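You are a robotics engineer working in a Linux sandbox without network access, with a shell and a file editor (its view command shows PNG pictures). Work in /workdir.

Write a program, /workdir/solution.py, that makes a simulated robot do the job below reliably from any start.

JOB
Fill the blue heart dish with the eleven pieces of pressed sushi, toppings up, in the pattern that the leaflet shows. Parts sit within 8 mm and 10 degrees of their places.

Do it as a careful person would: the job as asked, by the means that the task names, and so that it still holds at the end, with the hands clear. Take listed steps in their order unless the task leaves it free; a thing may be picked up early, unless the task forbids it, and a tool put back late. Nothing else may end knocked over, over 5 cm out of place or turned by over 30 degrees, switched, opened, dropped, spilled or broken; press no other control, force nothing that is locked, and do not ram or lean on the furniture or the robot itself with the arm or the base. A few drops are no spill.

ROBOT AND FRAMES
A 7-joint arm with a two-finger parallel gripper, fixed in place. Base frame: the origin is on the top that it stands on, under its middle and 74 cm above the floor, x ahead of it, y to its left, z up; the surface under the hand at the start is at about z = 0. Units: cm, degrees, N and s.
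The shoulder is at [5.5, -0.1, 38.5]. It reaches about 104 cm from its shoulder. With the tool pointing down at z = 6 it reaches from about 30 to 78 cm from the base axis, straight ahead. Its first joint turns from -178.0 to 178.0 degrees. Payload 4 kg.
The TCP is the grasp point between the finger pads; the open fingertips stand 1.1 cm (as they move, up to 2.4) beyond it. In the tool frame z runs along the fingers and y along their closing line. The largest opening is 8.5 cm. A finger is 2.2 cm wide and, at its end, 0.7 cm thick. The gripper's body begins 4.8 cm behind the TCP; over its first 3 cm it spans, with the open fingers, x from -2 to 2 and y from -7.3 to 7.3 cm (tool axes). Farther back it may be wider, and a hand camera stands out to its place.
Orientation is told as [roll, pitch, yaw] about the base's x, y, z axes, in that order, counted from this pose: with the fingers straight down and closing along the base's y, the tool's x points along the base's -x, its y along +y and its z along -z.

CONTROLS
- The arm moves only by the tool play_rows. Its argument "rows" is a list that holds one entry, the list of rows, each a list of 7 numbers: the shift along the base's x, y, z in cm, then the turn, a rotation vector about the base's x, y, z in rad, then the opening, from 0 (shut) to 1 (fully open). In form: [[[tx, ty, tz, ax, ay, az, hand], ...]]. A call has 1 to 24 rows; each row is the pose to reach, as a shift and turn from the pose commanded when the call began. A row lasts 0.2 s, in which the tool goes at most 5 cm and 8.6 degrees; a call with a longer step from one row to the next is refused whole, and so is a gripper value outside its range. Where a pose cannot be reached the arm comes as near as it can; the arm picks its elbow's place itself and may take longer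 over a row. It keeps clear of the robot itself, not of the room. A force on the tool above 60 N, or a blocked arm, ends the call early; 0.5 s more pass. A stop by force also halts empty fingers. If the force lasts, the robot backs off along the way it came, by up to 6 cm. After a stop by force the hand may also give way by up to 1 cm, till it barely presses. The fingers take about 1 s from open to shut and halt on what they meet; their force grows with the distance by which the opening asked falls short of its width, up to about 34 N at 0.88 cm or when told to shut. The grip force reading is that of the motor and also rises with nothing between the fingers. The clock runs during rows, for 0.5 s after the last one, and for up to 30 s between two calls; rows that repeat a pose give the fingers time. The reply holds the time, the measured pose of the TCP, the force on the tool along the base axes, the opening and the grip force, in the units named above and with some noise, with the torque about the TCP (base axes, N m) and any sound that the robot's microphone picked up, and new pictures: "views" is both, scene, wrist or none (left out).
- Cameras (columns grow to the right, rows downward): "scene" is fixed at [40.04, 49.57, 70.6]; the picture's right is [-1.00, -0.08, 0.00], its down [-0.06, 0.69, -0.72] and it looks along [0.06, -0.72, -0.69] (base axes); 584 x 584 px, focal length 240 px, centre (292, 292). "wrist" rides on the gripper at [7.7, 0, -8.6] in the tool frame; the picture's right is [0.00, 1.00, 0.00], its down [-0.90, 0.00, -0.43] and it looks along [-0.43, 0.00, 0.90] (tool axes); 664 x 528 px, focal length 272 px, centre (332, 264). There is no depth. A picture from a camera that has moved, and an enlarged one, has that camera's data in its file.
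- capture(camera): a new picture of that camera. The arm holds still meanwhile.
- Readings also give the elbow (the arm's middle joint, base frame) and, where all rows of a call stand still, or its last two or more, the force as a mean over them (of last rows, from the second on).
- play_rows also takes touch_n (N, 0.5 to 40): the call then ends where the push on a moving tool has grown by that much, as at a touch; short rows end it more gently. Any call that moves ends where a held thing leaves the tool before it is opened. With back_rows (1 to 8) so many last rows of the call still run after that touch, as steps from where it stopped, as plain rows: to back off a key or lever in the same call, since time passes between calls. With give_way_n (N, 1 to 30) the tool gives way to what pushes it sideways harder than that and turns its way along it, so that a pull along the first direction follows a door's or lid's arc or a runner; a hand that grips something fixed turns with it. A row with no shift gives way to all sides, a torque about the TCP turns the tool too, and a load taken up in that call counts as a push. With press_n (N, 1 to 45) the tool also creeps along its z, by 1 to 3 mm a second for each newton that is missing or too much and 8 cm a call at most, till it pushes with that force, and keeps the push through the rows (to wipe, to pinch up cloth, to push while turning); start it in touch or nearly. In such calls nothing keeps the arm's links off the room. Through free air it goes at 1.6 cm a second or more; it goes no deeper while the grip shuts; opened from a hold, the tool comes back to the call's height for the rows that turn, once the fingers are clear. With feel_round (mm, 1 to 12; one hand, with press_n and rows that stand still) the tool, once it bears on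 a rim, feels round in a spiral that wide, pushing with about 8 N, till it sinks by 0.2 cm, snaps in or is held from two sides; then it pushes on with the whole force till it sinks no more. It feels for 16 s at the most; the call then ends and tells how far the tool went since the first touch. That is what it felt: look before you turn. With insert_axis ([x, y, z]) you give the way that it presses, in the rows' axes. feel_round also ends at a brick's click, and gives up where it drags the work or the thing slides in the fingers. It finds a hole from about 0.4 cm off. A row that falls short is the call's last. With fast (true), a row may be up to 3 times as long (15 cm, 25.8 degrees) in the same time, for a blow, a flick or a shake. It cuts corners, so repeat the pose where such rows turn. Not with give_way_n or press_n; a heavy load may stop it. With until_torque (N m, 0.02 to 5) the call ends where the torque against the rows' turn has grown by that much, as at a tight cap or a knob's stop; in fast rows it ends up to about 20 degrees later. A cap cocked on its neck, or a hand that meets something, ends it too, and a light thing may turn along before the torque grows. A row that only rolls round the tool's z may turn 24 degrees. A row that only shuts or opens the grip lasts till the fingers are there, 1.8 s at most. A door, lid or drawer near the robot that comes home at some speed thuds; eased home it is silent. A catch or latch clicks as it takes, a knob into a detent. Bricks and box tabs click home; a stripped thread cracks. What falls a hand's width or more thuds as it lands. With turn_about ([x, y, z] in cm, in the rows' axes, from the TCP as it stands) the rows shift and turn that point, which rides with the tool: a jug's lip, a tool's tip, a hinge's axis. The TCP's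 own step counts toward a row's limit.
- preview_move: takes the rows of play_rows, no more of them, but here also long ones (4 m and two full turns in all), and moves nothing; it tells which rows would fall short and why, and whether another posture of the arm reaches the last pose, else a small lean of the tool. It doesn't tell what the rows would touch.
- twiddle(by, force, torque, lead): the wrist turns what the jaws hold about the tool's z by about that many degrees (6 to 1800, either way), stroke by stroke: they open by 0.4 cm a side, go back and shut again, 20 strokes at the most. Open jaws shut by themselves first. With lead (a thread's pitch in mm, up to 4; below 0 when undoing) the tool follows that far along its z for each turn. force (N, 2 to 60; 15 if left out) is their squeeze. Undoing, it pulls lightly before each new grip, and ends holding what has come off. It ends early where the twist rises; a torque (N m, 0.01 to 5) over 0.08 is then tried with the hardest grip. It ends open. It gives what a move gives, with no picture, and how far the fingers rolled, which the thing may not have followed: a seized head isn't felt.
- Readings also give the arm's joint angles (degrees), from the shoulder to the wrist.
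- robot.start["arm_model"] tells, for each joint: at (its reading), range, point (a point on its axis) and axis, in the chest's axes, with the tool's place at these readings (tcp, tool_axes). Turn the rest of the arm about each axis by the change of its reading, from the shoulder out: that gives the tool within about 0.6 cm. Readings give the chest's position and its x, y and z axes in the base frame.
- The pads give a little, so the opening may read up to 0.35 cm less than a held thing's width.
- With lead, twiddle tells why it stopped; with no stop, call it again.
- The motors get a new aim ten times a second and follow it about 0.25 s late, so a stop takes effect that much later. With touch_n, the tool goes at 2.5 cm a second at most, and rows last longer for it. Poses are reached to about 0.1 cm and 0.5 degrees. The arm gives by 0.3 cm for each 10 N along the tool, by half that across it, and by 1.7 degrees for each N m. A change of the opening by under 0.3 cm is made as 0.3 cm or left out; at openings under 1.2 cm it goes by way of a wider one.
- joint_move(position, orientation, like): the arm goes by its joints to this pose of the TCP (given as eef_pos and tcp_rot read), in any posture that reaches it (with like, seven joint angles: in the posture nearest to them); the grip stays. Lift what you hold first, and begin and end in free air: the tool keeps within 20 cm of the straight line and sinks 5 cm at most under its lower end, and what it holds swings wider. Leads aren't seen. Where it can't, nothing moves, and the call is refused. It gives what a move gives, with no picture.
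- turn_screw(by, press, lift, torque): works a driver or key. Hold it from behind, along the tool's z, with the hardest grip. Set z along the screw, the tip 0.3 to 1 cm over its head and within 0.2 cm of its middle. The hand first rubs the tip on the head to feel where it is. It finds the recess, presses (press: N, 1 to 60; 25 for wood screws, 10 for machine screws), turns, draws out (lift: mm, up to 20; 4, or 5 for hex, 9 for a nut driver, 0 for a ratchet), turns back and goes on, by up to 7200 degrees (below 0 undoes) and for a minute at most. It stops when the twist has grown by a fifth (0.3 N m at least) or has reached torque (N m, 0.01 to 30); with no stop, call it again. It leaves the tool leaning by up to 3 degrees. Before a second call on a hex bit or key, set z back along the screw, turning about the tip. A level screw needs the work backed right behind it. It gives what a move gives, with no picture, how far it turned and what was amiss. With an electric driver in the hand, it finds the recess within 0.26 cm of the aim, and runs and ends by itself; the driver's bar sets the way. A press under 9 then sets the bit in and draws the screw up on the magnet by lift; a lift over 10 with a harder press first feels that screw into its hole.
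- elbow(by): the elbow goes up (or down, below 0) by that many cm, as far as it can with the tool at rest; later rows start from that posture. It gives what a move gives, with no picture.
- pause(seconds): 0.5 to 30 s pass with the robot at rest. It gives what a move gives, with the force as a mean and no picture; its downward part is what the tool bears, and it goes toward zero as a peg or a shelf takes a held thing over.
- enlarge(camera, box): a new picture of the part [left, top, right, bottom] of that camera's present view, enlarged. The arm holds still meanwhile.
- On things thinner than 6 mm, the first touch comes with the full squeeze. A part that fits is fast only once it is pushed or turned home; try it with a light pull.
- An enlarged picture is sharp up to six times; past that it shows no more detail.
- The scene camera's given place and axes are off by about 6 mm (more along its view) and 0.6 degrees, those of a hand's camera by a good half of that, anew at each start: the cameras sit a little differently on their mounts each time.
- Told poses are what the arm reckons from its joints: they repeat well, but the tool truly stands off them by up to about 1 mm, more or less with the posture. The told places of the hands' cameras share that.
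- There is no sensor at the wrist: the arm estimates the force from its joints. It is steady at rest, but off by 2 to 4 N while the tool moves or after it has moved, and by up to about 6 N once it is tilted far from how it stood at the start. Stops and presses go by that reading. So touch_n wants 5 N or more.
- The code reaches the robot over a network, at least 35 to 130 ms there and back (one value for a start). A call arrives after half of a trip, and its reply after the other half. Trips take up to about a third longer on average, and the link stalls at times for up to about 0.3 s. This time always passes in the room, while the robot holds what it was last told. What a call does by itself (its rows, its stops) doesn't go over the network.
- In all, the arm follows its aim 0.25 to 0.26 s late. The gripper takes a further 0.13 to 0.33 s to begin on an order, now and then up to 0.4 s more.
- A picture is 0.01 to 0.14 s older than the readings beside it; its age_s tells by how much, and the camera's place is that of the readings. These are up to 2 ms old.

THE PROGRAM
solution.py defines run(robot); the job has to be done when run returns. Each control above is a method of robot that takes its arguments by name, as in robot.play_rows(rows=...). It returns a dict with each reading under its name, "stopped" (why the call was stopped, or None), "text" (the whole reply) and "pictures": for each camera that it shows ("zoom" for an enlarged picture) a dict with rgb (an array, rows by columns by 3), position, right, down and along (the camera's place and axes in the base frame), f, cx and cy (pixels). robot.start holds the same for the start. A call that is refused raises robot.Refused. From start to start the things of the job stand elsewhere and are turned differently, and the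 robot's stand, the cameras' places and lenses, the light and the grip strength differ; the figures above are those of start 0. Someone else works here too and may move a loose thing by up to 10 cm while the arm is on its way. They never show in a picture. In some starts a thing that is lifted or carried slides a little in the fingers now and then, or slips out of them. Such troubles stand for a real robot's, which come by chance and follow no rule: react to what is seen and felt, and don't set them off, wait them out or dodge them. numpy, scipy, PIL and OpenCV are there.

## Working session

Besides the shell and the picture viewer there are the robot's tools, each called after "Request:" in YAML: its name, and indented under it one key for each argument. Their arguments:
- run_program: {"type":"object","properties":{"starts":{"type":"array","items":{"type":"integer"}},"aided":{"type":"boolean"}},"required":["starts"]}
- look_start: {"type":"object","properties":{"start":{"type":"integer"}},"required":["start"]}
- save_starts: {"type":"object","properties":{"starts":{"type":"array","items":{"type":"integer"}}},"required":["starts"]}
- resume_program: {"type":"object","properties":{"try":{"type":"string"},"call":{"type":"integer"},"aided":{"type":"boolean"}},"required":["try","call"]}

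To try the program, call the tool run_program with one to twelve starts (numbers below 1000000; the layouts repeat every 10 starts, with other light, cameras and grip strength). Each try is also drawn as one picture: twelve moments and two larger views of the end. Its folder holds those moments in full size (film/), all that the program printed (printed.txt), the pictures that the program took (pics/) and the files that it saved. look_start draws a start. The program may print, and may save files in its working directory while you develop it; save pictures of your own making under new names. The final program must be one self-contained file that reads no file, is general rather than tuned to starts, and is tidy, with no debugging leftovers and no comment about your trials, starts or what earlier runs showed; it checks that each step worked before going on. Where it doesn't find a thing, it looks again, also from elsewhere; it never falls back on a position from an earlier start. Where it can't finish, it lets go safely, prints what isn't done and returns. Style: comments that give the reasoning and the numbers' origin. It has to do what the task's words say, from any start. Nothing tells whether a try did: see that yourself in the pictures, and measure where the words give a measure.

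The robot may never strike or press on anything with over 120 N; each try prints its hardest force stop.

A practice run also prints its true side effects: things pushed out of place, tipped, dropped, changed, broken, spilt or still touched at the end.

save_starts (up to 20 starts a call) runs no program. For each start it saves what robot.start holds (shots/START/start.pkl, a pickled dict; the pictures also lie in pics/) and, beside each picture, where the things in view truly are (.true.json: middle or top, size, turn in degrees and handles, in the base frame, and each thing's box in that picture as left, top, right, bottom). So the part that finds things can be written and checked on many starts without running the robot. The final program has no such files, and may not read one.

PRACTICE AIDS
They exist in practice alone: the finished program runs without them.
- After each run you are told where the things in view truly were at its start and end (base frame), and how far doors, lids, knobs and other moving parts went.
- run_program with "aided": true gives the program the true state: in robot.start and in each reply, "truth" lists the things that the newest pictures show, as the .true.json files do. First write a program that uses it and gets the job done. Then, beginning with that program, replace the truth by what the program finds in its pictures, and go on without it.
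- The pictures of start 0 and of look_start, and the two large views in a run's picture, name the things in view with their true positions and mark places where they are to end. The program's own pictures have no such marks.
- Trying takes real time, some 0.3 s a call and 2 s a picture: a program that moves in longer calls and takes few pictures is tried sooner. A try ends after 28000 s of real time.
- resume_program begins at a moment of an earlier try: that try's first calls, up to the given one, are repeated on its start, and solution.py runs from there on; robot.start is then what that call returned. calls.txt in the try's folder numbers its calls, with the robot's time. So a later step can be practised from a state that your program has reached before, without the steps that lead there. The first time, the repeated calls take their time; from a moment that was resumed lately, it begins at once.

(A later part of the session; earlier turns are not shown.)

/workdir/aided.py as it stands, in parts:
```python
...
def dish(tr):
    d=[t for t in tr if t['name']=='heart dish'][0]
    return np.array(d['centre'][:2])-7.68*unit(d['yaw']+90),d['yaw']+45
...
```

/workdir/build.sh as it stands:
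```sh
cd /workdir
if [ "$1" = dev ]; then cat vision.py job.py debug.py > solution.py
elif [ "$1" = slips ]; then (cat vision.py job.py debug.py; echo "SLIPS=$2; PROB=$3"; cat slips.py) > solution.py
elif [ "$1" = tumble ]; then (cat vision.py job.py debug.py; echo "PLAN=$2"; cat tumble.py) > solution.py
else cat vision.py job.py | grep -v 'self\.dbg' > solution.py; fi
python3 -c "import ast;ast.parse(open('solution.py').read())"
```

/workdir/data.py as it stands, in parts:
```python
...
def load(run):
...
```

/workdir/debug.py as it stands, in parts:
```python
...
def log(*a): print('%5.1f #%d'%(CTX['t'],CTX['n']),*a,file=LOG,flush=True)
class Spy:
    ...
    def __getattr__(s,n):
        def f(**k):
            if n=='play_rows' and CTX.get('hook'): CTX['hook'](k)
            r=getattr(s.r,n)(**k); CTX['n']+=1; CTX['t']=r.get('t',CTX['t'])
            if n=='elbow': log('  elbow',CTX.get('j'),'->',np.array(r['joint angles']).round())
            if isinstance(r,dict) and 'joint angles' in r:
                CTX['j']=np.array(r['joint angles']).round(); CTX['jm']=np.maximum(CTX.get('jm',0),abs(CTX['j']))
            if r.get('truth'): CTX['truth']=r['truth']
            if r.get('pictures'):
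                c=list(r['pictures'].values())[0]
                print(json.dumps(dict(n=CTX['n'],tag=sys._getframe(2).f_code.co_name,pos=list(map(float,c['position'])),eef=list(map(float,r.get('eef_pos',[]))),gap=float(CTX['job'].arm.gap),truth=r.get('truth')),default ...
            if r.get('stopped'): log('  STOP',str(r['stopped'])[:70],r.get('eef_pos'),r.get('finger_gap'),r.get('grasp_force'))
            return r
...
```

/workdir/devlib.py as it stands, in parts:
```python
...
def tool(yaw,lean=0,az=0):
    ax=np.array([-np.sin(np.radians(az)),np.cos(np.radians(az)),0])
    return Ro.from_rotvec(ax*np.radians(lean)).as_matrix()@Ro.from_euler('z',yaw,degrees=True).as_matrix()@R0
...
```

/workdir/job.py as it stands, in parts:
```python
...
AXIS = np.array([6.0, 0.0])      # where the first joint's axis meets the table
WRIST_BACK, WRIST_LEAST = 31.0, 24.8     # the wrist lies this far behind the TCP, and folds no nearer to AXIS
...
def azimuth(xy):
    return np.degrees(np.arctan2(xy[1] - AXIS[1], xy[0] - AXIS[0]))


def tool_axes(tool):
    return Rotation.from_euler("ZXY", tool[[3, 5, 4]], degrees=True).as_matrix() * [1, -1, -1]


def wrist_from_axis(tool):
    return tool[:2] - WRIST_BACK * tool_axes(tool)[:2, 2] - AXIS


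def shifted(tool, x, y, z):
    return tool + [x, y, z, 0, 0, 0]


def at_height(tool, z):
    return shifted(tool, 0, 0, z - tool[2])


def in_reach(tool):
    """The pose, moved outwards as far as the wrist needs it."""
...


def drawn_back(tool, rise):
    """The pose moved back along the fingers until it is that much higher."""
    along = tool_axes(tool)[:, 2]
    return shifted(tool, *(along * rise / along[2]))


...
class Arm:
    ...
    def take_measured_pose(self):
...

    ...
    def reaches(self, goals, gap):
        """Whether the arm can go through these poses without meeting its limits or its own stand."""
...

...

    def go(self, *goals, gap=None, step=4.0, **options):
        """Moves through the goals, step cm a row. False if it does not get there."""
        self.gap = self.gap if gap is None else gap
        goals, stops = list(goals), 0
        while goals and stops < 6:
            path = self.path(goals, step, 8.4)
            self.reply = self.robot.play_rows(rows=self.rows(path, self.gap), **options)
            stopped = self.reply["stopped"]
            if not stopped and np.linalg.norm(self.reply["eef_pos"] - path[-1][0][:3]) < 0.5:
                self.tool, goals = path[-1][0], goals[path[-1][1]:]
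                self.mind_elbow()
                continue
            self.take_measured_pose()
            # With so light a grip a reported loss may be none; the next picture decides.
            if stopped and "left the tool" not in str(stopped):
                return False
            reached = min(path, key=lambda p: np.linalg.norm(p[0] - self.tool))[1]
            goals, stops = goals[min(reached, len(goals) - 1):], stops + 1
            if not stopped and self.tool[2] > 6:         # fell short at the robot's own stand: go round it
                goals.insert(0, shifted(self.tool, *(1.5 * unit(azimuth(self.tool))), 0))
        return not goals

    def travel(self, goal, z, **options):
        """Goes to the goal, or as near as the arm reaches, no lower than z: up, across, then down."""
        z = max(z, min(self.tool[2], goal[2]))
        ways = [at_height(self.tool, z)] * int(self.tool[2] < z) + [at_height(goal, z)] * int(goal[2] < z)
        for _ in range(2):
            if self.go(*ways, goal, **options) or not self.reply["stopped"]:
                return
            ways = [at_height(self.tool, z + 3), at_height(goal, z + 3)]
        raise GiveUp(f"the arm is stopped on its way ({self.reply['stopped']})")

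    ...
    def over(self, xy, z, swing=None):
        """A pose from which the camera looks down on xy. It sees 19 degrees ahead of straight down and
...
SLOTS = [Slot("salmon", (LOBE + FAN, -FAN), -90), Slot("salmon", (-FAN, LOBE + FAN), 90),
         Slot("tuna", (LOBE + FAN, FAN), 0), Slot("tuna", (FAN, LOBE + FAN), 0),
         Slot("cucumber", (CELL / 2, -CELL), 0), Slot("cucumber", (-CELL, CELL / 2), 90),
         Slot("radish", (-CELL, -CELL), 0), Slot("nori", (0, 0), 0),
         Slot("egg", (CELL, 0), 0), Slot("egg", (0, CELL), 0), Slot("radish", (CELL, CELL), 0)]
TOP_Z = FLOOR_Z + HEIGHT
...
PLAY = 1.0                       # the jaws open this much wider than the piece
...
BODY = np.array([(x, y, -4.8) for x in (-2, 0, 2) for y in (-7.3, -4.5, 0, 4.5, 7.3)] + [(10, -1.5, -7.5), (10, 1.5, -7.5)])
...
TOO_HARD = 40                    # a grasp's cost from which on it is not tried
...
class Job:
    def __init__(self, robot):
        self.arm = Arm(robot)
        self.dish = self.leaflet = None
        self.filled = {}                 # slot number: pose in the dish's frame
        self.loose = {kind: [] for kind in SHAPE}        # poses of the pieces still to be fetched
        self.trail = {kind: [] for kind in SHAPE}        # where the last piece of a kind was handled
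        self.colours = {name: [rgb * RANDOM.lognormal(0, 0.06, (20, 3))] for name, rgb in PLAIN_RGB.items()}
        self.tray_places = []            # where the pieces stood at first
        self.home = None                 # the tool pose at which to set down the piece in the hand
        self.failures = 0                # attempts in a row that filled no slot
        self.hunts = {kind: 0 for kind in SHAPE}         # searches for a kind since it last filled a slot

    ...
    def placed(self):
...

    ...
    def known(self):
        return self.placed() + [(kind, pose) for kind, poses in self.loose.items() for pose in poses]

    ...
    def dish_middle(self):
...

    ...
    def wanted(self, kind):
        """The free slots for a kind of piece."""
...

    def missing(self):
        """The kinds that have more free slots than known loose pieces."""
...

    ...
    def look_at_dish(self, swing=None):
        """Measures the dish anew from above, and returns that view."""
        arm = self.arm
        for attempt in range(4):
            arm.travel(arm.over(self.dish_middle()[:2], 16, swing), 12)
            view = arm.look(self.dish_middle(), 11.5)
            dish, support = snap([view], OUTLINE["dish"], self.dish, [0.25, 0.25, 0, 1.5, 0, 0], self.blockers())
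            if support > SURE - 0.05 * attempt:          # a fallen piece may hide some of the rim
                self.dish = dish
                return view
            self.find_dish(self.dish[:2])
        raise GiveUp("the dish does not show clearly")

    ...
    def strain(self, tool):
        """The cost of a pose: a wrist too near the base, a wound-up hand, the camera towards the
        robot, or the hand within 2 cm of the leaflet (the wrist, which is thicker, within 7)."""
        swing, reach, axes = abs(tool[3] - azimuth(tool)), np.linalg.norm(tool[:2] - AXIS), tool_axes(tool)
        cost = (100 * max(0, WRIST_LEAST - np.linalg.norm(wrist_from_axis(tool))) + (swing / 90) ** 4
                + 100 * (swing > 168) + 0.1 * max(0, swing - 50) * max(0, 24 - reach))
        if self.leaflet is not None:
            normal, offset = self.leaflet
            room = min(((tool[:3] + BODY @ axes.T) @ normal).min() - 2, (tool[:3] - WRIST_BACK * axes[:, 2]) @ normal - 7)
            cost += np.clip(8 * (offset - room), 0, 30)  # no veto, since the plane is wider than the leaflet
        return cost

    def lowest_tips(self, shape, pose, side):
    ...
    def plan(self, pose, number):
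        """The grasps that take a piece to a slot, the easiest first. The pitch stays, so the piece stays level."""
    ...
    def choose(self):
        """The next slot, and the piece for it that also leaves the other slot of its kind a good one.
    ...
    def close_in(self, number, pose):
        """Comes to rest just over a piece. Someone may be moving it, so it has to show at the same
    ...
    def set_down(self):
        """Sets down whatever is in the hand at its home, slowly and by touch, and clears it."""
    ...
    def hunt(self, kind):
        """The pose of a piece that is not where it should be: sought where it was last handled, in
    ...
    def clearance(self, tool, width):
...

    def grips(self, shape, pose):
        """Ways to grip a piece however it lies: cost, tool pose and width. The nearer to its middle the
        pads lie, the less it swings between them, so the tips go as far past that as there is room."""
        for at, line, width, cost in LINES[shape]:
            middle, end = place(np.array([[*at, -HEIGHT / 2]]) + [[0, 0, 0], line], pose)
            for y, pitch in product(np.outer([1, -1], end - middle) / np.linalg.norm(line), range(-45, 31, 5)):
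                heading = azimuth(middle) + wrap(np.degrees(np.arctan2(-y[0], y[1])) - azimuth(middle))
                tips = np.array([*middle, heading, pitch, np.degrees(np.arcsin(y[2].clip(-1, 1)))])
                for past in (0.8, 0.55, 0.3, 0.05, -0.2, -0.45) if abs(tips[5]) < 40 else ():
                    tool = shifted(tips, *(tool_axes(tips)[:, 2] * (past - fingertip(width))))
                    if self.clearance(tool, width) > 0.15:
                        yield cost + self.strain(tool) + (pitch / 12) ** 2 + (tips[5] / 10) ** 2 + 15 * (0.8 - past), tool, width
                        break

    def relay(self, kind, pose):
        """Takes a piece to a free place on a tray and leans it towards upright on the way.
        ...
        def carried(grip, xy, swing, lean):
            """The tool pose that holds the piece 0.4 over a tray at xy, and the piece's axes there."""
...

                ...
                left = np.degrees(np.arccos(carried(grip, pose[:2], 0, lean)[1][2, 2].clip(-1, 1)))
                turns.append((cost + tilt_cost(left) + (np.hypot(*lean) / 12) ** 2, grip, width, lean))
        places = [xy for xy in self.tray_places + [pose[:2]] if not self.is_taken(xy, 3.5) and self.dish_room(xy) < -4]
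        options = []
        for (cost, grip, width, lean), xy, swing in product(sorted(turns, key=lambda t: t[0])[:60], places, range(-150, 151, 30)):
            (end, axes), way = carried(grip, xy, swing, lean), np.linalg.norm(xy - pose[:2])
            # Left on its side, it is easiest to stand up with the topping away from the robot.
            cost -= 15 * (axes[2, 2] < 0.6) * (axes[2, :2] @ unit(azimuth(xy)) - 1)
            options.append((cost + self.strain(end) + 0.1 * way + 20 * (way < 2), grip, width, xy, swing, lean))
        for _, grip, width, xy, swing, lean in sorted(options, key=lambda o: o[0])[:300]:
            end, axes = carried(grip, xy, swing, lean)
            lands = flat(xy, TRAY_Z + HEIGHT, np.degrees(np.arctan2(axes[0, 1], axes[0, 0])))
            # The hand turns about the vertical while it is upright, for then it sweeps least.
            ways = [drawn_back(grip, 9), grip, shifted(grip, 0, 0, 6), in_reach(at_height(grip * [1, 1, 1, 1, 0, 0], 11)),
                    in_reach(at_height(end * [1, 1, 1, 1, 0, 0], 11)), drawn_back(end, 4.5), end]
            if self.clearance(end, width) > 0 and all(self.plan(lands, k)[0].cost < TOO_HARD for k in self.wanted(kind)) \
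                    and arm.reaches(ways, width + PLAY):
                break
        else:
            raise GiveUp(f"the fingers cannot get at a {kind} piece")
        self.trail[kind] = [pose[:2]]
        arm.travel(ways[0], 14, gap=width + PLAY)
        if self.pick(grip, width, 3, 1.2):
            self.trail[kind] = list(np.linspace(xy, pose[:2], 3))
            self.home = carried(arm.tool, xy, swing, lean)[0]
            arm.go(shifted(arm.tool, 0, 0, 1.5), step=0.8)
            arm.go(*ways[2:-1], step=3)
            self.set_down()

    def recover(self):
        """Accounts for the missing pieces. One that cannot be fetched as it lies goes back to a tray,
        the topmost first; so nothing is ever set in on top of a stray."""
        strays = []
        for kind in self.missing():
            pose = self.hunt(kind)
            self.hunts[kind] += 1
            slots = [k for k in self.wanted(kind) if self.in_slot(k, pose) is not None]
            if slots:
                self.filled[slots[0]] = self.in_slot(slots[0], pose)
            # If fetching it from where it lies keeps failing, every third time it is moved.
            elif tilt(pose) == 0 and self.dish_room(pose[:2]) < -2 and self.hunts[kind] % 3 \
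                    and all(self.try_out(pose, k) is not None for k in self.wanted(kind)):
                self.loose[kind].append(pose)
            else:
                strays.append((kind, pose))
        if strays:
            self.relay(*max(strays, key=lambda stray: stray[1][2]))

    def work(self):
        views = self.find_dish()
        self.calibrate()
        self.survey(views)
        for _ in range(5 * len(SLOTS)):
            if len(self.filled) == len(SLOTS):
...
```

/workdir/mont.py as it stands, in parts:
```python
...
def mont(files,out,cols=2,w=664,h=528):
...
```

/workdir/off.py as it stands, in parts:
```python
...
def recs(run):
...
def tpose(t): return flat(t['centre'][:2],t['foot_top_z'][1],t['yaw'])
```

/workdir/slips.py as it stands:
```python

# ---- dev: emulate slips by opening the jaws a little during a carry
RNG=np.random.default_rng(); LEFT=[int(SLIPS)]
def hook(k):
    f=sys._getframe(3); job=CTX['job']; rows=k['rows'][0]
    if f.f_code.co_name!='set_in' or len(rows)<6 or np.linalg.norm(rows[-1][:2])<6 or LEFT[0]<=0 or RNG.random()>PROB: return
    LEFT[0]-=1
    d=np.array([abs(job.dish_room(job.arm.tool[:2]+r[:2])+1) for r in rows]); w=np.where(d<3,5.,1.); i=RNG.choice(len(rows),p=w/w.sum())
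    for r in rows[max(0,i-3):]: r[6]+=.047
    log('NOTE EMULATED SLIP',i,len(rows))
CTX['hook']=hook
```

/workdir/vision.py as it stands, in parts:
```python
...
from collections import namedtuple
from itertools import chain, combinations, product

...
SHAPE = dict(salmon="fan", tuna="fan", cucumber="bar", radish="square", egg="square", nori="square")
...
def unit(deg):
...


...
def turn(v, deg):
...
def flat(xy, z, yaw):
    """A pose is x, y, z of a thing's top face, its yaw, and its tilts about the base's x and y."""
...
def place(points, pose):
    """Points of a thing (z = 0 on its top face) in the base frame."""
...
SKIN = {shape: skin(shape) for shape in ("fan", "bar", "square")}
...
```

Request:
run_program:
  starts: [6]
  aided: true

```text
start 6: the program ran to its end; ended at 135 s after 47 calls; force stops 0; side effects: none; picture: runs/032_start6/film.png
truly, at the start (base frame, cm): heart dish middle [32.7, -5.2, 1.1], turned -131.0 degrees; salmon sushi fan middle [57.1, 4.4, 1.6], turned -127.0 degrees; salmon sushi fan middle [15.0, -16.1, 1.6], turned -56.0 degrees; tuna sushi fan middle [18.1, -34.8, 1.6], turned -136.0 degrees; tuna sushi fan middle [54.1, 23.0, 1.6], turned -42.0 degrees; cucumber sushi bar middle [51.9, 11.2, 1.6], turned -133.0 degrees; cucumber sushi bar middle [8.4, -24.4, 1.6], turned -50.0 degrees; radish sushi square middle [64.6, 11.7, 1.6], turned -129.0 degrees; radish sushi square middle [25.6, -27.7, 1.6], turned -142.0 degrees; egg sushi square middle [46.1, 16.3, 1.6], turned -147.0 degrees; egg sushi square middle [19.8, -22.3, 1.6], turned -124.0 degrees; nori sushi square middle [59.5, 17.6, 1.6], turned -134.0 degrees; sushi heart leaflet middle [56.7, -21.2, 13.3], turned -136.0 degrees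; brown sushi tray middle [16.3, -25.2, 0.7], turned -136.0 degrees
truly, at the end (base frame, cm): heart dish middle [32.7, -5.2, 1.1], turned -131.0 degrees; salmon sushi fan middle [57.1, 4.4, 1.6], turned -127.0 degrees; salmon sushi fan middle [15.0, -16.1, 1.6], turned -56.0 degrees; tuna sushi fan middle [18.1, -34.8, 1.6], turned -136.0 degrees; tuna sushi fan middle [54.1, 23.0, 1.6], turned -42.0 degrees; cucumber sushi bar middle [51.9, 11.2, 1.6], turned -133.0 degrees; cucumber sushi bar middle [8.4, -24.4, 1.6], turned -50.0 degrees; radish sushi square middle [64.6, 11.7, 1.6], turned -129.0 degrees; radish sushi square middle [25.6, -27.7, 1.6], turned -142.0 degrees; egg sushi square middle [46.1, 16.3, 1.6], turned -147.0 degrees; egg sushi square middle [19.8, -22.3, 1.6], turned -124.0 degrees; nori sushi square middle [59.5, 17.6, 1.6], turned -134.0 degrees; brown sushi tray middle [16.3, -25.2, 0.7], turned -136.0 degrees; sushi heart leaflet middle [56.7, -21.2, 13.3], turned -136.0 degrees
```

```bash
cd /workdir && cut -c1-300 runs/032_start6/log.txt
```

```text
start 4.6 [ 28. -12.  32. -29.   0.   0.] [-48.  -1. -19. 125.  -0.  56.   1.] side -0 off 0.04 None
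w0 7.6 [ 20. -28.  17. -88.  30.   0.] [-75.  42.  -5. 103.  -6.  64. -14.] side -2 off 0.07 None
end 15.0 [ 19. -23.   8.   0. -45.   0.] [-142.   72.  -40.  140.   35.   -1.   83.] side -21 off 0.04 None
back 19.8 [ 14. -24.  13.   0. -45.   0.] [-116.   48.    7.  139.  112.  -47.   12.] side 2 off 0.02 None
rise 21.4 [ 14. -24.  32.   0. -45.   0.] [-107.   12.   16.  132.  138.  -71.  -29.] side 2 off 0.06 None
high 26.3 [ 27. -14.  32.  44.   0.   0.] [ 36.  47. 122. 128. 141. -83. -36.] side 29 off 0.03 None
refused it found no way there; nothing moved
high 31.2 [ 28. -12.  32. -29.   0.   0.] [  47.   39.  118.  127.  145.  -76. -122.] side 26 off 0.03 None
w0 37.0 [ 20. -28.  17. -88.  30.   0.] [ -36.   57.   61.  104.  137.  -84. -151.] side 20 off 0.09 None
end 46.9 [ 19. -23.   8.   0. -45.   0.] [-143.   72.  -41.  140.  123.    1.   -5.] side -21 off 0.04 None
back 48.8 [ 14. -24.  13.   0. -45.   0.] [-142.   53.  -28.  138.  135.  -23.  -14.] side -12 off 0.03 None
  jm 57.1 [ 21. -28.  20. -62.   0.   0.] [-62.  21.   0. 127.   0.  32.   0.] side -1 off 0.05 None
     [0.0, 0.1, 118.4] 
high 59.6 [ 28. -12.  32. -29.   0.   0.] [-43.  -2. -14. 125.   0.  56.   0.] side -0 off 0.08 None
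w0 62.6 [ 20. -28.  17. -88.  30.   0.] [-70.  42.   3. 103. -11.  65.  -8.] side 1 off 0.03 None
end 70.1 [ 19. -23.   8.   0. -45.   0.] [-142.   72.  -40.  139.   25.   -0.   94.] side -21 off 0.05 None
back 75.2 [ 14. -24.  13.   0. -45.   0.] [-118.   48.    4.  139.  114.  -45.   11.] side 1 off 0.05 None
upright 77.6 [ 19. -23.  16.   0.   0.   0.] [-34.  27.  37. 139. 138. -24. -72.] side 9 off 0.03 None
  jm 85.0 [ 19. -23.  16.   0.   0.   0.] [-69.  24.  -9. 138.  12.  18.  50.] side -3 off 0.04 None
     [0.1, 0.0, -179.6] 
high 87.6 [ 28. -12.  32. -29.   0.   0.] [-60.  -1. -30. 125.  -0.  56.   1.] side -0 off 0.11 None
w0 90.6 [ 20. -28.  17. -88.  30.   0.] [-78.  43.  -9. 103.  -3.  64. -16.] side -4 off 0.09 None
end 104.8 [ 56.   5.   8.   6. -50.   0.] [-14.  68. -25. 137.  -8. -72.  26.] side -14 off 0.05 None
back 116.1 [ 52.   5.  13.   6. -50.   0.] [-39.  89. -69. 145. -24. -91.  73.] side -30 off 0.00 None
upright 118.2 [56.  5. 16.  6.  0.  0.] [ -31.   76.  -85.   92. -104.  -85.  127.] side -25 off 0.08 None
  jm 131.6 [56.  5. 16.  6.  0.  0.] [ 15.  43.  16.  94. -15.  45.  13.] side 4 off 0.06 None
     [-0.1, 0.0, -174.2] 
high 134.9 [ 28. -12.  32. -29.   0.   0.] [  4.  -3.  33. 127.   2.  56.  -1.] side -2 off 0.04 None
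```

```bash
cd /workdir && python3 - <<'E'
s=open('job.py').read()
def R(a,b):
    global s
    assert s.count(a)==1,(s.count(a),a)
    s=s.replace(a,b)
R('''    def go(self, *goals''','''    def mind_wrist(self):
        """Near the table the wrist is almost straight and may come out of that flipped by half a turn,
        which leaves the hand no room to turn. This flips it back; the hand swings out by some 10 cm."""
        if abs(self.reply["joint angles"][4]) > 90:
            turned = Rotation.from_matrix(tool_axes(self.tool) * [-1, 1, -1]).as_euler("xyz", degrees=True)
            plain = [azimuth(self.tool), 25, 0, 130, 0, 25, self.tool[3] - azimuth(self.tool)]
            with suppress(self.robot.Refused):
                self.reply = self.robot.joint_move(position=list(self.tool[:3]), orientation=list(turned), like=plain)
                self.take_measured_pose()

    def go(self, *goals''')
R('''            ways = [at_height(self.tool, z + 3), at_height(goal, z + 3)]
''','''            ways = [upright(self.tool, z + 3), at_height(goal, z + 3)]
''')
R('''def drawn_back(tool, rise):''','''def upright(tool, z):
    return in_reach(np.array([*tool[:2], z, tool[3], 0, 0]))


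def drawn_back(tool, rise):''')
R('''            arm.travel(arm.over(self.dish_middle()[:2], 16, swing), 12)
''','''            arm.travel(arm.over(self.dish_middle()[:2], 16, swing), 12)
            arm.mind_wrist()
''')
R('''        """The cost of a pose: a wrist too near the base, a wound-up hand, the camera towards the
        robot, or the hand within 2 cm of the leaflet (the wrist, which is thicker, within 7)."""
        swing, reach, axes = abs(tool[3] - azimuth(tool)), np.linalg.norm(tool[:2] - AXIS), tool_axes(tool)
        cost = (100 * max(0, WRIST_LEAST - np.linalg.norm(wrist_from_axis(tool))) + (swing / 90) ** 4
                + 100 * (swing > 168) + 0.1 * max(0, swing - 50) * max(0, 24 - reach))
        if self.leaflet is not None:
            normal, offset = self.leaflet
            room = min(((tool[:3] + BODY @ axes.T) @ normal).min() - 2, (tool[:3] - WRIST_BACK * axes[:, 2]) @ normal - 7)
            cost += np.clip(8 * (offset - room), 0, 30)  # no veto, since the plane is wider than the leaflet
        return cost
''','''        """The cost of a pose for the arm."""
        swing, reach, axes = abs(tool[3] - azimuth(tool)), np.linalg.norm(tool[:2] - AXIS), tool_axes(tool)
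        wrist = tool[:3] - WRIST_BACK * axes[:, 2]
        # A wound-up hand, and near the base the camera towards it.
        cost = (swing / 90) ** 4 + 100 * (swing > 168) + 0.1 * max(0, swing - 50) * max(0, 24 - reach)
        # A wrist too near the base, also once the hand has drawn back, or leant aside: both swing the elbow out.
        cost += 100 * max(0, WRIST_LEAST - min(np.linalg.norm(wrist_from_axis(t)) for t in (tool, drawn_back(tool, 5))))
        cost += (turn(wrist[:2] - AXIS, -azimuth(tool))[1] / 8) ** 4
        # Far from the food there may be a wall.
        cost += 20 * max(0, np.linalg.norm(wrist[:2] - [tool[:2], self.dish[:2], *self.tray_places], axis=1).min() - 17)
        if self.leaflet is not None:     # the hand keeps 2 cm from it, and the wrist, which is thicker, 7
            normal, offset = self.leaflet
            room = min(((tool[:3] + BODY @ axes.T) @ normal).min() - 2, wrist @ normal - 7)
            cost += np.clip(8 * (offset - room), 0, 30)  # no veto, since the plane is wider than the leaflet
        return cost
''')
R('''        self.trail = {kind''','''        self.strays = []                 # kinds and footprints of those that cannot be fetched as they lie
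        self.trail = {kind''')
R('''        return self.placed() + [(kind, pose) for kind, poses''','''        return self.placed() + self.strays + [(kind, pose) for kind, poses''')
R('''            ways = [drawn_back(grip, 9), grip, shifted(grip, 0, 0, 6), in_reach(at_height(grip * [1, 1, 1, 1, 0, 0], 11)),
                    in_reach(at_height(end * [1, 1, 1, 1, 0, 0], 11)), drawn_back(end, 4.5), end]
''','''            ways = [in_reach(drawn_back(grip, 9)), grip, shifted(grip, 0, 0, 6), upright(grip, 11), upright(end, 11), drawn_back(end, 5), end]
''')
R('''            self.home = carried(arm.tool, xy, swing, lean)[0]
            arm.go(shifted(arm.tool, 0, 0, 1.5), step=0.8)
            arm.go(*ways[2:-1], step=3)
            self.set_down()
''','''            end = carried(arm.tool, xy, swing, lean)[0]
            arm.go(shifted(arm.tool, 0, 0, 1.5), step=0.8)
            if arm.go(*ways[2:-1], step=3):
                self.home = end
            self.set_down()
        arm.go(upright(arm.tool, 12))
''')
R('''            options.append((cost + self.strain(end) + 0.1 * way + 20 * (way < 2), grip, width, xy, swing, lean))
        for _, grip, width, xy, swing, lean in sorted(options, key=lambda o: o[0])[:300]:''','''            options.append((cost + self.strain(end) + 0.1 * way + 20 * (way < 2), grip, width, xy, swing, lean))
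        for _, grip, width, xy, swing, lean in sorted(options, key=lambda o: o[0])[:300]:''')
R('''            if self.clearance(end, width) > 0 and all(''','''            if self.strain(end) < TOO_HARD and self.clearance(end, width) > 0 \\
                    and all(''')
R('''self.wanted(kind)) \\
                    and arm.reaches(ways, width + PLAY):''','''self.wanted(kind)) and arm.reaches(ways, width + PLAY):''')
R('''                    if self.clearance(tool, width) > 0.15:''','''                    if self.clearance(tool, width) > 0.15 and self.strain(tool) < 2 * TOO_HARD:''')
R('''        if strays:
            self.relay(*max(strays, key=lambda stray: stray[1][2]))
''','''        if strays:
            bodies = [(kind, pose, place(SKIN[SHAPE[kind]].points, pose)) for kind, pose in strays]
            *others, (kind, pose, _) = sorted(bodies, key=lambda stray: stray[2][:, 2].mean())
            self.strays = [(k, flat(body.mean(0), body[:, 2].max(), p[3])) for k, p, body in others]
            self.relay(kind, pose)
            self.strays = []
            self.look_at_dish()
''')
open('job.py','w').write(s)
v=open('vision.py').read()
v=v.replace("from itertools import","from contextlib import suppress\nfrom itertools import")
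open('vision.py','w').write(v)
d=open('debug.py').read()
d=d.replace("if n=='elbow': log('  elbow',CTX.get('j'),'->',np.array(r['joint angles']).round())","if n in('elbow','joint_move'): log('  '+n,CTX.get('j'),'->',np.array(r['joint angles']).round())")
open('debug.py','w').write(d)
E
cat > tumble.py <<'E'

# ---- dev: lay pieces on their sides or toppings, then let the program stand them up
_tc=tilt_cost; _fill=Job.fill
def fill(self):
    global tilt_cost
    number,pose=self.choose(); kind=SLOTS[number].kind
    if number not in PLAN:
        self.loose[kind].append(pose); return _fill(self)
    targets=PLAN.pop(number); f=self.close_in(number,pose)
    if f is None: return
    pose=f[0]; self.hunts[kind]=1
    for i,tg in enumerate(targets):
        if i: pose=self.hunt(kind)
        tilt_cost=lambda a:0.05*(a-tg)**2
        log('NOTE TUMBLE',kind,tg); self.relay(kind,pose); tilt_cost=_tc; self.look_at_dish()
    self.hunts[kind]=0
Job.fill=fill
E
sed -n '/def strain/,/return cost/p' job.py
```

```text
    def strain(self, tool):
        """The cost of a pose for the arm."""
        swing, reach, axes = abs(tool[3] - azimuth(tool)), np.linalg.norm(tool[:2] - AXIS), tool_axes(tool)
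        wrist = tool[:3] - WRIST_BACK * axes[:, 2]
        # A wound-up hand, and near the base the camera towards it.
        cost = (swing / 90) ** 4 + 100 * (swing > 168) + 0.1 * max(0, swing - 50) * max(0, 24 - reach)
        # A wrist too near the base, also once the hand has drawn back, or leant aside: both swing the elbow out.
        cost += 100 * max(0, WRIST_LEAST - min(np.linalg.norm(wrist_from_axis(t)) for t in (tool, drawn_back(tool, 5))))
        cost += (turn(wrist[:2] - AXIS, -azimuth(tool))[1] / 8) ** 4
        # Far from the food there may be a wall.
        cost += 20 * max(0, np.linalg.norm(wrist[:2] - [tool[:2], self.dish[:2], *self.tray_places], axis=1).min() - 17)
        if self.leaflet is not None:     # the hand keeps 2 cm from it, and the wrist, which is thicker, 7
            normal, offset = self.leaflet
            room = min(((tool[:3] + BODY @ axes.T) @ normal).min() - 2, wrist @ normal - 7)
            cost += np.clip(8 * (offset - room), 0, 30)  # no veto, since the plane is wider than the leaflet
        return cost
```

```bash
cd /workdir && cat > t19.py <<'E'
exec(open('off.py').read())
class FR:
    start=dict(eef_pos=[35,0,32],tcp_rot=[0,0,0]); start['joint angles']=[0]*7
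for st in range(10):
    T={}
    for f in glob.glob('shots/%d/**/*.true.json'%st,recursive=True):
        j=json.load(open(f)); j=j if isinstance(j,list) else j.get('things',j)
        for t in j: T[t['name'],tuple(t['centre'])]=t
    J=Job(FR()); T=list(T.values()); d=[t for t in T if t['name']=='heart dish' and t['centre'][2]<2][0]
    J.dish=flat(np.array(d['centre'][:2])-(7.68-4.95*2**.5)*unit(d['yaw']+90),2.1,d['yaw']+45)
    for t in T:
        k=t['name'].split()[0]
        if k in SHAPE and t['centre'][2]<2: J.loose[k].append(tpose(t)); J.tray_places.append(np.array(t['centre'][:2]))
    out=[]
    while len(J.filled)<11 and not J.missing():
        n,p=J.choose(); g=J.plan(p,n)[0]; J.filled[n]=flat(SLOTS[n].xy,TOP_Z,SLOTS[n].yaw); out.append('%d:%d/%d'%(n,g.cost,g.pitch))
    print(st,' '.join(out),J.missing())
E
python3 t19.py
```

```text
0 0:0/0 1:2/4 2:1/0 3:1/0 4:0/0 5:0/0 6:4/8 7:0/0 8:0/0 9:0/0 10:0/0 []
1 0:0/0 1:10/16 2:0/0 3:0/0 4:1/2 5:0/0 6:0/0 7:0/0 8:0/0 9:0/0 10:0/0 []
2 0:0/0 1:9/16 2:0/0 3:0/0 4:2/4 5:0/0 6:1/2 7:0/0 8:0/0 9:0/0 10:0/0 []
3 0:0/0 1:9/16 2:0/0 3:0/0 4:1/2 5:0/0 6:0/0 7:0/0 8:0/0 9:0/0 10:0/0 []
4 0:0/0 1:9/16 2:1/0 3:0/0 4:0/0 5:2/4 6:0/0 7:0/0 8:0/0 9:0/0 10:0/0 []
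5 0:0/0 1:9/16 2:0/0 3:0/0 4:1/2 5:0/0 6:0/0 7:0/0 8:0/0 9:0/0 10:0/0 []
6 0:0/0 1:9/16 2:0/0 3:0/0 4:2/4 5:0/0 6:2/4 7:0/0 8:0/0 9:0/0 10:0/0 []
7 0:0/0 1:8/14 2:0/0 3:0/0 4:0/0 5:0/0 6:0/0 7:0/0 8:0/0 9:0/0 10:0/0 []
8 0:0/0 1:8/14 2:0/0 3:0/0 4:0/0 5:0/0 6:0/0 7:0/0 8:0/0 9:0/0 10:0/0 []
9 0:0/0 1:9/16 2:0/0 3:0/0 4:1/2 5:0/0 6:0/0 7:0/0 8:0/0 9:0/0 10:0/0 []
```

```bash
cd /workdir && bash build.sh tumble "{2:[90],4:[90],7:[90],9:[90,180]}" && cat > ev2.sh <<'E'
for d in "$@"; do echo "== $d $(grep -E 'VERDICT|real' $d/log.txt | cut -c1-120 | tr '\n' ' ') elbows $(grep -c ' elbow ' $d/log.txt)"; grep -E "NOTE|joint_move|STOP|Error|File|LOST|MOVED|GONE|NONE|None|shift" $d/log.txt | grep -v -E "relay NOTE|hunt NOTE" | sed -E 's/NOTE //; s/  +/ /g; s/stopped in row//; s/inspect q.*(GONE|shift)/inspect \1/' | cut -c1-${W:-125} | head -${N:-60}; head -3 $d/printed.txt| grep -v "All eleven" | cut -c1-200; done
E
```

```text
(no output)
```

Request:
run_program:
  starts: [3,10]
  aided: true

```text
start 3: the program ran to its end; ended at 1188 s after 748 calls; force stops 0; side effects: none; picture: runs/033_start3/film.png
truly, at the start (base frame, cm): heart dish middle [34.4, -5.0, 1.1], turned -141.0 degrees; salmon sushi fan middle [55.7, 4.5, 1.6], turned -130.0 degrees; salmon sushi fan middle [14.3, -16.1, 1.6], turned -54.0 degrees; tuna sushi fan middle [18.2, -34.7, 1.6], turned -134.0 degrees; tuna sushi fan middle [53.7, 23.3, 1.6], turned -45.0 degrees; cucumber sushi bar middle [50.8, 11.6, 1.6], turned -136.0 degrees; cucumber sushi bar middle [8.1, -24.7, 1.6], turned -48.0 degrees; radish sushi square middle [63.6, 11.5, 1.6], turned -132.0 degrees; radish sushi square middle [25.4, -27.3, 1.6], turned -140.0 degrees; egg sushi square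 middle [45.4, 17.0, 1.6], turned -150.0 degrees; egg sushi square middle [19.4, -22.1, 1.6], turned -122.0 degrees; nori sushi square middle [58.8, 17.7, 1.6], turned -137.0 degrees; sushi heart leaflet middle [58.6, -20.4, 13.3], turned -136.0 degrees; brown sushi tray middle [16.1, -25.2, 0.7], turned -134.0 degrees
truly, at the end (base frame, cm): heart dish middle [34.4, -5.0, 1.1], turned -141.0 degrees; salmon sushi fan middle [30.8, -11.7, 2.0], turned 175.0 degrees; salmon sushi fan middle [41.7, -2.7, 2.0], turned -5.0 degrees; tuna sushi fan middle [35.7, -12.2, 2.0], turned -96.0 degrees; tuna sushi fan middle [41.3, -7.7, 2.0], turned -92.0 degrees; cucumber sushi bar middle [30.4, -5.9, 2.0], turned 84.0 degrees; cucumber sushi bar middle [35.7, -1.2, 2.0], turned 174.0 degrees; radish sushi square middle [30.9, -0.8, 2.0], turned 174.0 degrees; radish sushi square middle [37.1, -8.3, 2.0], turned -95.0 degrees; egg sushi square middle [33.7, -7.7, 2.0], turned 174.0 degrees; egg sushi square middle [37.4, -4.7, 2.0], turned -6.0 degrees; nori sushi square middle [34.0, -4.3, 2.0], turned 176.0 degrees; brown sushi tray middle [16.1, -25.2, 0.7], turned -134.0 degrees; sushi heart leaflet middle [58.6, -20.4, 13.3], turned -136.0 degrees; steel sushi tray middle [54.5, 14.3, 0.7], turned -140.0 degrees
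All eleven pieces are in place.

start 10: the program ran to its end; ended at 1198 s after 739 calls; force stops 0; side effects: none; picture: runs/033_start10/film.png
truly, at the start (base frame, cm): heart dish middle [31.1, -9.9, 1.1], turned -120.0 degrees; salmon sushi fan middle [51.5, -3.2, 1.6], turned -125.0 degrees; salmon sushi fan middle [7.8, -23.4, 1.6], turned -58.0 degrees; tuna sushi fan middle [10.5, -42.2, 1.6], turned -138.0 degrees; tuna sushi fan middle [47.8, 15.4, 1.6], turned -40.0 degrees; cucumber sushi bar middle [46.0, 3.5, 1.6], turned -131.0 degrees; cucumber sushi bar middle [1.1, -31.6, 1.6], turned -52.0 degrees; radish sushi square middle [58.8, 4.4, 1.6], turned -127.0 degrees; radish sushi square middle [18.2, -35.2, 1.6], turned -144.0 degrees; egg sushi square middle [40.1, 8.4, 1.6], turned -145.0 degrees; egg sushi square middle [12.5, -29.7, 1.6], turned -126.0 degrees; nori sushi square middle [53.5, 10.2, 1.6], turned -132.0 degrees; brown sushi tray middle [9.0, -32.6, 0.7], turned -138.0 degrees; sushi heart leaflet middle [47.1, -32.4, 13.3], turned -136.0 degrees
truly, at the end (base frame, cm): heart dish middle [31.1, -9.9, 1.1], turned -120.0 degrees; salmon sushi fan middle [30.2, -17.4, 2.0], turned -164.0 degrees; salmon sushi fan middle [37.1, -5.2, 2.0], turned 15.0 degrees; tuna sushi fan middle [35.0, -16.1, 2.0], turned -74.0 degrees; tuna sushi fan middle [38.4, -10.0, 2.0], turned -74.0 degrees; cucumber sushi bar middle [27.7, -12.1, 2.0], turned 105.0 degrees; cucumber sushi bar middle [31.3, -5.9, 2.0], turned 15.0 degrees; radish sushi square middle [34.7, -11.7, 2.0], turned -74.0 degrees; radish sushi square middle [26.4, -7.2, 2.0], turned -75.0 degrees; egg sushi square middle [31.4, -12.6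, 2.0], turned -165.0 degrees; egg sushi square middle [33.7, -8.7, 2.0], turned 106.0 degrees; nori sushi square middle [30.6, -9.4, 2.0], turned 14.0 degrees; sushi heart leaflet middle [47.1, -32.4, 13.3], turned -136.0 degrees; brown sushi tray middle [9.0, -32.6, 0.7], turned -138.0 degrees; steel sushi tray middle [49.4, 6.4, 0.7], turned -135.0 degrees
All eleven pieces are in place.
```

```bash
cd /workdir && bash ev2.sh runs/033_*; grep -h dish_under_hand runs/033_*/log.txt | grep -o 'q0\.[0-9]*' | tr '\n' ' '
```

```text
== runs/033_start10 1198.2 #739 VERDICT ok 1.5/1 1.1/0 2.1/1 1.1/1 1.1/0 0.7/0 0.7/0 1.8/-1 1.5/0 0.1/1 2.4/1 1198.2 #739 real 1966 s [129.  91.  73. 144. 147. 118. 162.]  elbows 8
 78.9 #43 dish_under_hand MOVED [-0.03 0. -0.03] q0.27
 80.4 #44 set_down [51.03 -2.29 3.2 9.67 0. 0. ]
 89.5 #50 fill failure 1 last q0.94
111.1 #65 locate [50.47 -2.26 2.7 ] merit 0.91 tilt 4 salmon [51.5, -3.0, 1.6] err [-0.14 0.06 -0.25] tilt 0
132.3 #70 STOP  1: the held thing left the tool; the commanded pose is [51.16, -1.9, 3.15] 4.44 0.5
135.3 #73 relay pick True [51.19 -1.96 3.17 10.21 0. -4.08] gap 4.40 -> 4.44 0.7 N
138.2 #75 set_down [51.39 -2.53 3.86 -3.61 0. 0. ]
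163.9 #94 locate [51.27 -2.16 2.7 ] merit 0.89 tilt 4 salmon [51.5, -3.4, 1.6] err [-0.12 0.08 -0.25] tilt 0
191.4 #112 dish_under_hand MOVED [-0.01 0. -0.01] q0.28
192.9 #113 set_down [51.28 -2.45 3.23 -4.39 0. 0. ]
201.8 #119 fill failure 2 last q0.94
219.8 #131 locate [ 11.32 -18.97 2.7 ] merit -0.14 tilt 11 salmon [7.8, -23.4, 1.6] err [-0.92 1.11 -0.04] tilt 0
242.9 #143 locate [52. -1.46 2.7 ] merit 0.89 tilt 4 salmon [51.5, -3.3, 1.6] err [-0.1 0.03 -0.23] tilt 0
264.4 #150 relay pick True [51.51 -2.27 2.8 -4.25 0. 0. ] gap 4.40 -> 4.23 1.2 N
267.0 #152 set_down [51.48 -2.8 3.34 -3.94 0. 0. ]
291.5 #171 locate [51.26 -2.28 2.7 ] merit 0.89 tilt 4 salmon [51.6, -3.6, 1.6] err [-0.21 0.1 -0.23] tilt 0
340.4 #210 dish_under_hand MOVED [-0.05 -0.02 -0. ] q0.24
341.9 #211 set_down [ 6.68 -23.32 3.63 -104.26 4. 0. ]
352.2 #217 fill failure 1 last q0.94
371.9 #231 locate [ 8.17 -21.43 2.7 ] merit 0.90 tilt 3 salmon [7.7, -23.4, 1.6] err [-0.01 0.29 -0.25] tilt 0
405.8 #249 dish_under_hand MOVED [-0.03 -0.02 -0.01] q0.22
407.3 #250 set_down [ 6.7 -23.11 3.4 -99.83 4. 0. ]
426.9 #256 joint_move [ -44. 27. -32. 141. -138. -21. 122.] -> [-23. 23. -4. 142. 5. 15. -18.]
426.9 #257 fill failure 2 last q0.93
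441.9 #269 locate [33.48 15.35 2.7 ] merit -0.53 tilt 87 egg su [40.1, 8.4, 1.6] err [-4.05 4.7 1.54] tilt 0
465.1 #281 locate [ 9.15 -21.07 2.7 ] merit 0.90 tilt 3 salmon [7.7, -23.3, 1.6] err [-0.03 0.24 -0.29] tilt 0
503.9 #311 close_in 2 None
521.1 #323 locate [ 10.39 -33.11 2.7 ] merit 0.94 tilt 3 tuna s [9.5, -34.5, 1.6] err [-0.07 0.14 -0.24] tilt 0
543.8 #330 relay pick True [ 9.44 -34.31 2.48 -98.73 0. 0. ] gap 6.20 -> 6.24 0.9 N
547.0 #332 set_down [ 10.54 -42.37 2.97 -83.9 0. 0. ]
575.9 #351 locate [ 8.31 -35.56 2.7 ] merit 0.94 tilt 4 tuna s [8.6, -36.4, 1.6] err [-0.1 0.11 -0.22] tilt 0
634.9 #400 TUMBLE cucumber 90
647.8 #407 relay pick True [ 1.45 -32.1 3.16 -51.93 30. 0. ] gap 3.00 -> 3.09 0.8 N
659.4 #411 set_down [ 8.3 -24.24 5.27 -236.16 -50. 0. ]
687.5 #430 locate [ 2.26 -32.14 2.7 ] merit 0.91 tilt 4 cucumb [3.2, -33.4, 1.6] err [-0.12 0.17 -0.33] tilt 0
782.1 #500 TUMBLE nori 90
797.9 #507 relay pick True [53.94 10.88 3.28 47.97 30. 0. ] gap 3.00 -> 3.00 1.4 N
806.6 #510 set_down [ 48.92 15.28 3.8 170.55 -50. 0. ]
836.1 #529 locate [48.22 15.59 2.7 ] merit 0.69 tilt 89 nori s [47.9, 15.5, 2.0] err [-0.2 0.03 -0.39] tilt 90
858.2 #536 relay pick True [48.46 15.45 3.25 -8.93 25. -1.34] gap 3.00 -> 3.00 1.1 N
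864.1 #538 set_down [ 52.15 9.62 3.6 42.53 -45. 0. ]
894.3 #558 locate [52.98 9.71 2.7 ] merit 0.81 tilt 4 nori s [52.5, 10.0, 1.6] err [-0.09 0.08 -0.27] tilt 0
960.1 #606 TUMBLE egg 90
975.7 #613 relay pick True [ 13.05 -30.11 3.3 -35.99 30. 0. ] gap 3.00 -> 3.03 1.0 N
987.8 #617 set_down [ 8.31 -24.21 3.64 -236.16 -50. 0. ]
1017.5 #636 locate [ 7.65 -22.31 2.7 ] merit 0.76 tilt 88 egg su [7.7, -23.2, 2.0] err [-0.07 0.37 -0.21] tilt 90
1017.5 #636 TUMBLE egg 180
1043.7 #644 relay pick True [ 7.38 -22.96 3.38 -144.87 10. 1.13] gap 2.20 -> 2.25 0.4 N
1050.5 #647 set_down [ 12.59 -30.58 3.91 -167.86 0. -45. ]
1079.0 #666 locate [ 11.11 -27.33 2.7 ] merit 0.68 tilt 88 egg su [11.3, -28.2, 2.0] err [-0.1 0.31 -0.23] tilt 90
1106.0 #674 relay pick True [ 11.64 -28.7 3.34 -68.39 30. -3.84] gap 3.00 -> 3.00 0.3 N
1111.1 #676 set_down [ 9.87 -40.99 3.86 -53.9 -35. 0. ]
1140.0 #695 locate [ 9.42 -41.01 2.7 ] merit 0.85 tilt 6 egg su [10.0, -41.2, 1.6] err [ 0.01 0.14 -0.26] tilt 0
== runs/033_start3 1187.5 #748 VERDICT ok 1.3/1 1.6/1 1.3/0 2.3/4 1.8/0 3.1/0 1.4/0 1.7/2 0.9/0 1.9/0 2.8/1 1187.5 #748 real 2038 s [106.  86.  76. 144.  91. 114. 173.]  elbows 10
 69.3 #37 dish_under_hand MOVED [ 0.04 -0.01 0.05] q0.23
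 70.8 #38 set_down [55.64 5.35 3.27 4.69 0. 0. ]
 81.6 #44 fill failure 1 last q0.93
 98.8 #58 locate [54.07 3.6 2.7 ] merit 0.89 tilt 7 salmon [55.7, 4.5, 1.6] err [ 0.11 -0.24 -0.08] tilt 0
117.2 #68 STOP  1: the held thing left the tool; the commanded pose is [55.71, 5.4, 3.25] 4.4 0.1
123.5 #73 STOP  1: the held thing left the tool; the commanded pose is [55.62, 5.38, 3.27] 4.4 0.2
133.4 #82 dish_under_hand MOVED [0.04 0.02 0.05] q0.22
134.9 #83 set_down [55.66 5.34 3.24 5.21 0. 0. ]
145.3 #89 fill failure 2 last q0.94
161.9 #101 locate [38.6 -2.07 2.7 ] merit -0.58 tilt 94 salmon [55.7, 4.4, 1.6] err [-14.74 -5.21 1.52] tilt 0
185.3 #113 locate [53.52 3.68 2.7 ] merit 0.89 tilt 7 salmon [55.7, 4.4, 1.6] err [ 0.07 -0.2 -0.08] tilt 0
231.2 #147 STOP  1: the held thing left the tool; the commanded pose is [13.44, -16.51, 3.88] 4.4 0.2
249.2 #163 TUMBLE tuna 90
270.6 #186 relay pick True [ 17.49 -33.88 3.06 -178.92 30. 0. ] gap 4.40 -> 4.44 1.1 N
281.6 #190 set_down [ 56.39 5.33 5.3 -144.85 -40. 0. ]
307.8 #209 locate [53.11 4.34 2.7 ] merit 0.90 tilt 11 tuna s [53.3, 3.2, 1.6] err [ 0.08 -0.3 0.09] tilt 0
348.8 #240 STOP  1: the held thing left the tool; the commanded pose is [52.81, 23.18, 3.5] 4.48 0.3
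355.6 #245 STOP  1: the held thing left the tool; the commanded pose is [52.8, 23.28, 3.47] 4.4 0.6
379.7 #268 TUMBLE cucumber 90
408.7 #287 relay pick True [ 9.17 -25.87 3.08 -228.09 -45. 0. ] gap 2.95 -> 3.00 0.9 N
417.3 #290 set_down [ 14.9 -16.92 5.99 -62.27 25. 0. ]
447.2 #309 locate [ 14.52 -14.35 2.7 ] merit 0.87 tilt 2 cucumb [13.6, -13.1, 1.6] err [ 0.02 -0.1 -0.12] tilt 0
504.7 #349 in_hand LOST [ 0.06 0.01 -0.86 -0.69 -0.3 ] q [0.57 0.43 0.45] 
504.7 #349 set_down [ 13.94 -13.64 3.6 -58.26 18. 0. ]
513.9 #355 fill failure 1 last q0.92
533.9 #368 locate [44.47 11.41 2.7 ] merit -0.47 tilt 87 egg su [45.4, 17.0, 1.6] err [ 0.3 -2.15 2.11] tilt 0
553.6 #378 locate [46.13 9.53 2.7 ] merit -0.47 tilt 97 egg su [45.4, 17.0, 1.6] err [ 0.96 -3.25 1.75] tilt 0
580.0 #390 locate [ 13.28 -12.8 2.7 ] merit 0.44 tilt 3 cucumb [13.7, -13.3, 1.6] err [ 0.04 -0.05 -0.09] tilt 0
646.0 #438 TUMBLE nori 90
667.0 #449 relay pick True [ 57.61 16.44 3.12 42.7 -45. 0. ] gap 3.00 -> 3.04 1.5 N
672.0 #451 set_down [54.56 23.48 4.66 25.82 25. 0. ]
699.9 #470 locate [54.6 23.32 2.7 ] merit 0.71 tilt 90 nori s [54.2, 23.4, 2.0] err [ 0.15 -0.17 -0.23] tilt 90
728.0 #482 relay pick True [55.01 23.63 3.4 24.53 25. -3.11] gap 3.00 -> 3.08 0.9 N
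733.3 #484 set_down [ 57.5 17.1 3.62 18.35 -45. 0. ]
759.8 #503 locate [58.92 17.37 2.7 ] merit 0.79 tilt 2 nori s [58.4, 17.4, 1.6] err [ 0.16 -0.13 -0.16] tilt 0
822.5 #551 TUMBLE egg 90
838.2 #558 relay pick True [ 20.29 -22.69 3.27 -31.42 30. 0. ] gap 3.00 -> 3.00 0.4 N
850.5 #562 set_down [ 9.1 -25.86 3.64 -234.68 -50. 0. ]
877.9 #581 locate [ 7.97 -24.78 2.7 ] merit 0.75 tilt 88 egg su [8.3, -24.7, 2.0] err [ 0.03 -0.01 -0.05] tilt 90
877.9 #581 TUMBLE egg 180
910.6 #590 relay pick True [ 8.48 -24.76 3.5 -234.73 -5. 3.42] gap 3.00 -> 3.04 1.0 N
926.1 #595 set_down [ 19.55 -23.42 3.46 91.33 -55. 0. ]
955.3 #614 locate [ 19.84 -22.91 2.7 ] merit 0.80 tilt 178 egg su [19.6, -22.9, 1.6] err [ 0.05 -0.09 -0.01] tilt 180
979.0 #621 relay pick True [ 19.67 -23.75 3.24 -89.81 25. -0.63] gap 3.00 -> 3.08 0.9 N
988.5 #624 set_down [ 62.14 10.98 3.72 11.09 -50. 0. ]
1016.0 #643 locate [63.61 11.23 2.7 ] merit 0.76 tilt 88 egg su [63.3, 11.3, 2.0] err [ 0.11 -0.14 -0.12] tilt 90
1043.4 #654 relay pick True [63.79 11.31 3.38 8.93 15. -3.31] gap 3.00 -> 2.88 2.5 N
1048.6 #656 set_down [ 57.66 17.16 3.54 18.35 -45. 0. ]
1076.1 #675 locate [58.1 17.12 2.7 ] merit 0.83 tilt 5 egg su [57.9, 17.3, 1.6] err [ 0.12 -0.17 -0.19] tilt 0
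1097.8 #682 relay pick True [ 57.94 17.34 3.11 108.42 5. 0. ] gap 3.00 -> 3.08 0.5 N
1102.3 #684 set_down [53.87 23.13 3.51 25.82 5. 0. ]
1132.5 #704 locate [54.18 22.93 2.7 ] merit 0.84 tilt 3 egg su [53.7, 23.2, 1.6] err [ 0.19 -0.17 -0.17] tilt 0
q0.69 q0.27 q0.71 q0.28 q0.66 q0.29 q0.79 q0.24 q0.80 q0.22 q0.78 q0.27 q0.88 q0.88 q0.86 q0.85 q0.77 q0.69 q0.83 q0.79 q0.87 q0.77 q0.85 q0.82 q0.78 q0.79 q0.82 q0.78 q0.80 q0.79 q0.78 q0.23 q0.79 q0.22 q0.78 q0.24 q0.78 q0.62 q0.89 q0.82 q0.87 q0.85 q0.84 q0.85 q0.77 q0.67 q0.87 q0.82 q0.85 q0.84 q0.78 q0.79 q0.82 q0.76 q0.76 q0.74 
```

```bash
cd /workdir && grep -h "hunt NOTE" runs/033_*/log.txt | sed -E 's/.*NOTE (\w+).*tilt/\1/' | tr '\n' ' '; grep -h -E " elbow " runs/033_*/log.txt | sed -E 's/  +/ /g' | cut -c1-60; python3 - <<'E'
from off import *
from mont import mont
fs=[]
for d,ns in (('runs/033_start10',(40,43,210)),('runs/033_start3',(37,))):
    T=recs(d); fs+=[t['file'] for t in T if t['n'] in ns]
T=recs('runs/033_start10'); fs+=[t['file'] for t in T if t['n'] in (57,59,61,63,65)]
mont(fs,'m.png',3,440,350)
E
```

```text
salmon 4 ['0.64'] salmon 0 ['0.67'] salmon 0 ['0.70'] salmon 0 ['0.67'] salmon 0 ['0.74'] salmon 0 ['0.72'] tuna 0 ['0.77'] tuna 0 ['0.75'] cucumber 0 ['0.71'] nori 89 ['0.19'] nori 0 ['0.68'] egg 88 ['0.27'] egg 88 ['0.25'] egg 0 ['0.66'] salmon 0 ['0.77'] salmon 0 ['0.77'] tuna 0 ['0.74'] cucumber 0 ['0.81'] cucumber 0 ['0.76'] nori 90 ['0.25'] nori 0 ['0.80'] egg 88 ['0.26'] egg 178 ['0.31'] egg 88 ['0.30'] egg 0 ['0.81'] egg 0 ['0.86']  23.8 #16 elbow [-74. 45. -62. 135. 66. 42. 30.] -> [-50. 30
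 99.3 #56 elbow [-10. 38. -50. 84. 29. 73. 69.] -> [ 3. 31. 
402.1 #245 elbow [ -42. 52. -42. 128. -111. -33. 95.] -> [ -
659.4 #411 elbow [ -40. 74. 52. 90. -27. 84. -134.] -> [ -60
882.6 #549 elbow [ 4. 38. -48. 82. 29. 73. 69.] -> [ 20. 31.
987.8 #617 elbow [ -42. 74. 48. 90. -26. 82. -137.] -> [ -60
1050.5 #647 elbow [-55. 74. 46. 76. -33. 93. -61.] -> [-72. 
1100.1 #670 elbow [-52. 60. 32. 104. -24. 55. 27.] -> [-66. 
 29.6 #18 elbow [-62. 44. -58. 130. 62. 42. 36.] -> [-26. 28
279.3 #189 elbow [ 31. 54. 45. 100. -49. 48. -110.] -> [ 9. 
395.4 #277 elbow [-12. 75. 76. 110. -41. 68. -90.] -> [ -50.
465.9 #314 elbow [-27. 40. -51. 119. 46. 44. -53.] -> [ -8. 
522.7 #359 elbow [ 3. 37. -62. 92. 34. 72. 63.] -> [ 31. 24.
659.8 #444 elbow [-36. 59. -37. 134. 16. -31. 49.] -> [-17. 
850.5 #562 elbow [ -41. 76. 50. 86. -27. 85. -137.] -> [ -65
904.1 #585 elbow [-42. 39. 48. 140. -59. 27. -94.] -> [ -74.
925.0 #594 elbow [-106. 77. -59. 93. 39. 78. 125.] -> [-83. 
1121.7 #695 elbow [ 16. 38. -47. 82. 28. 73. 70.] -> [ 32. 3
```

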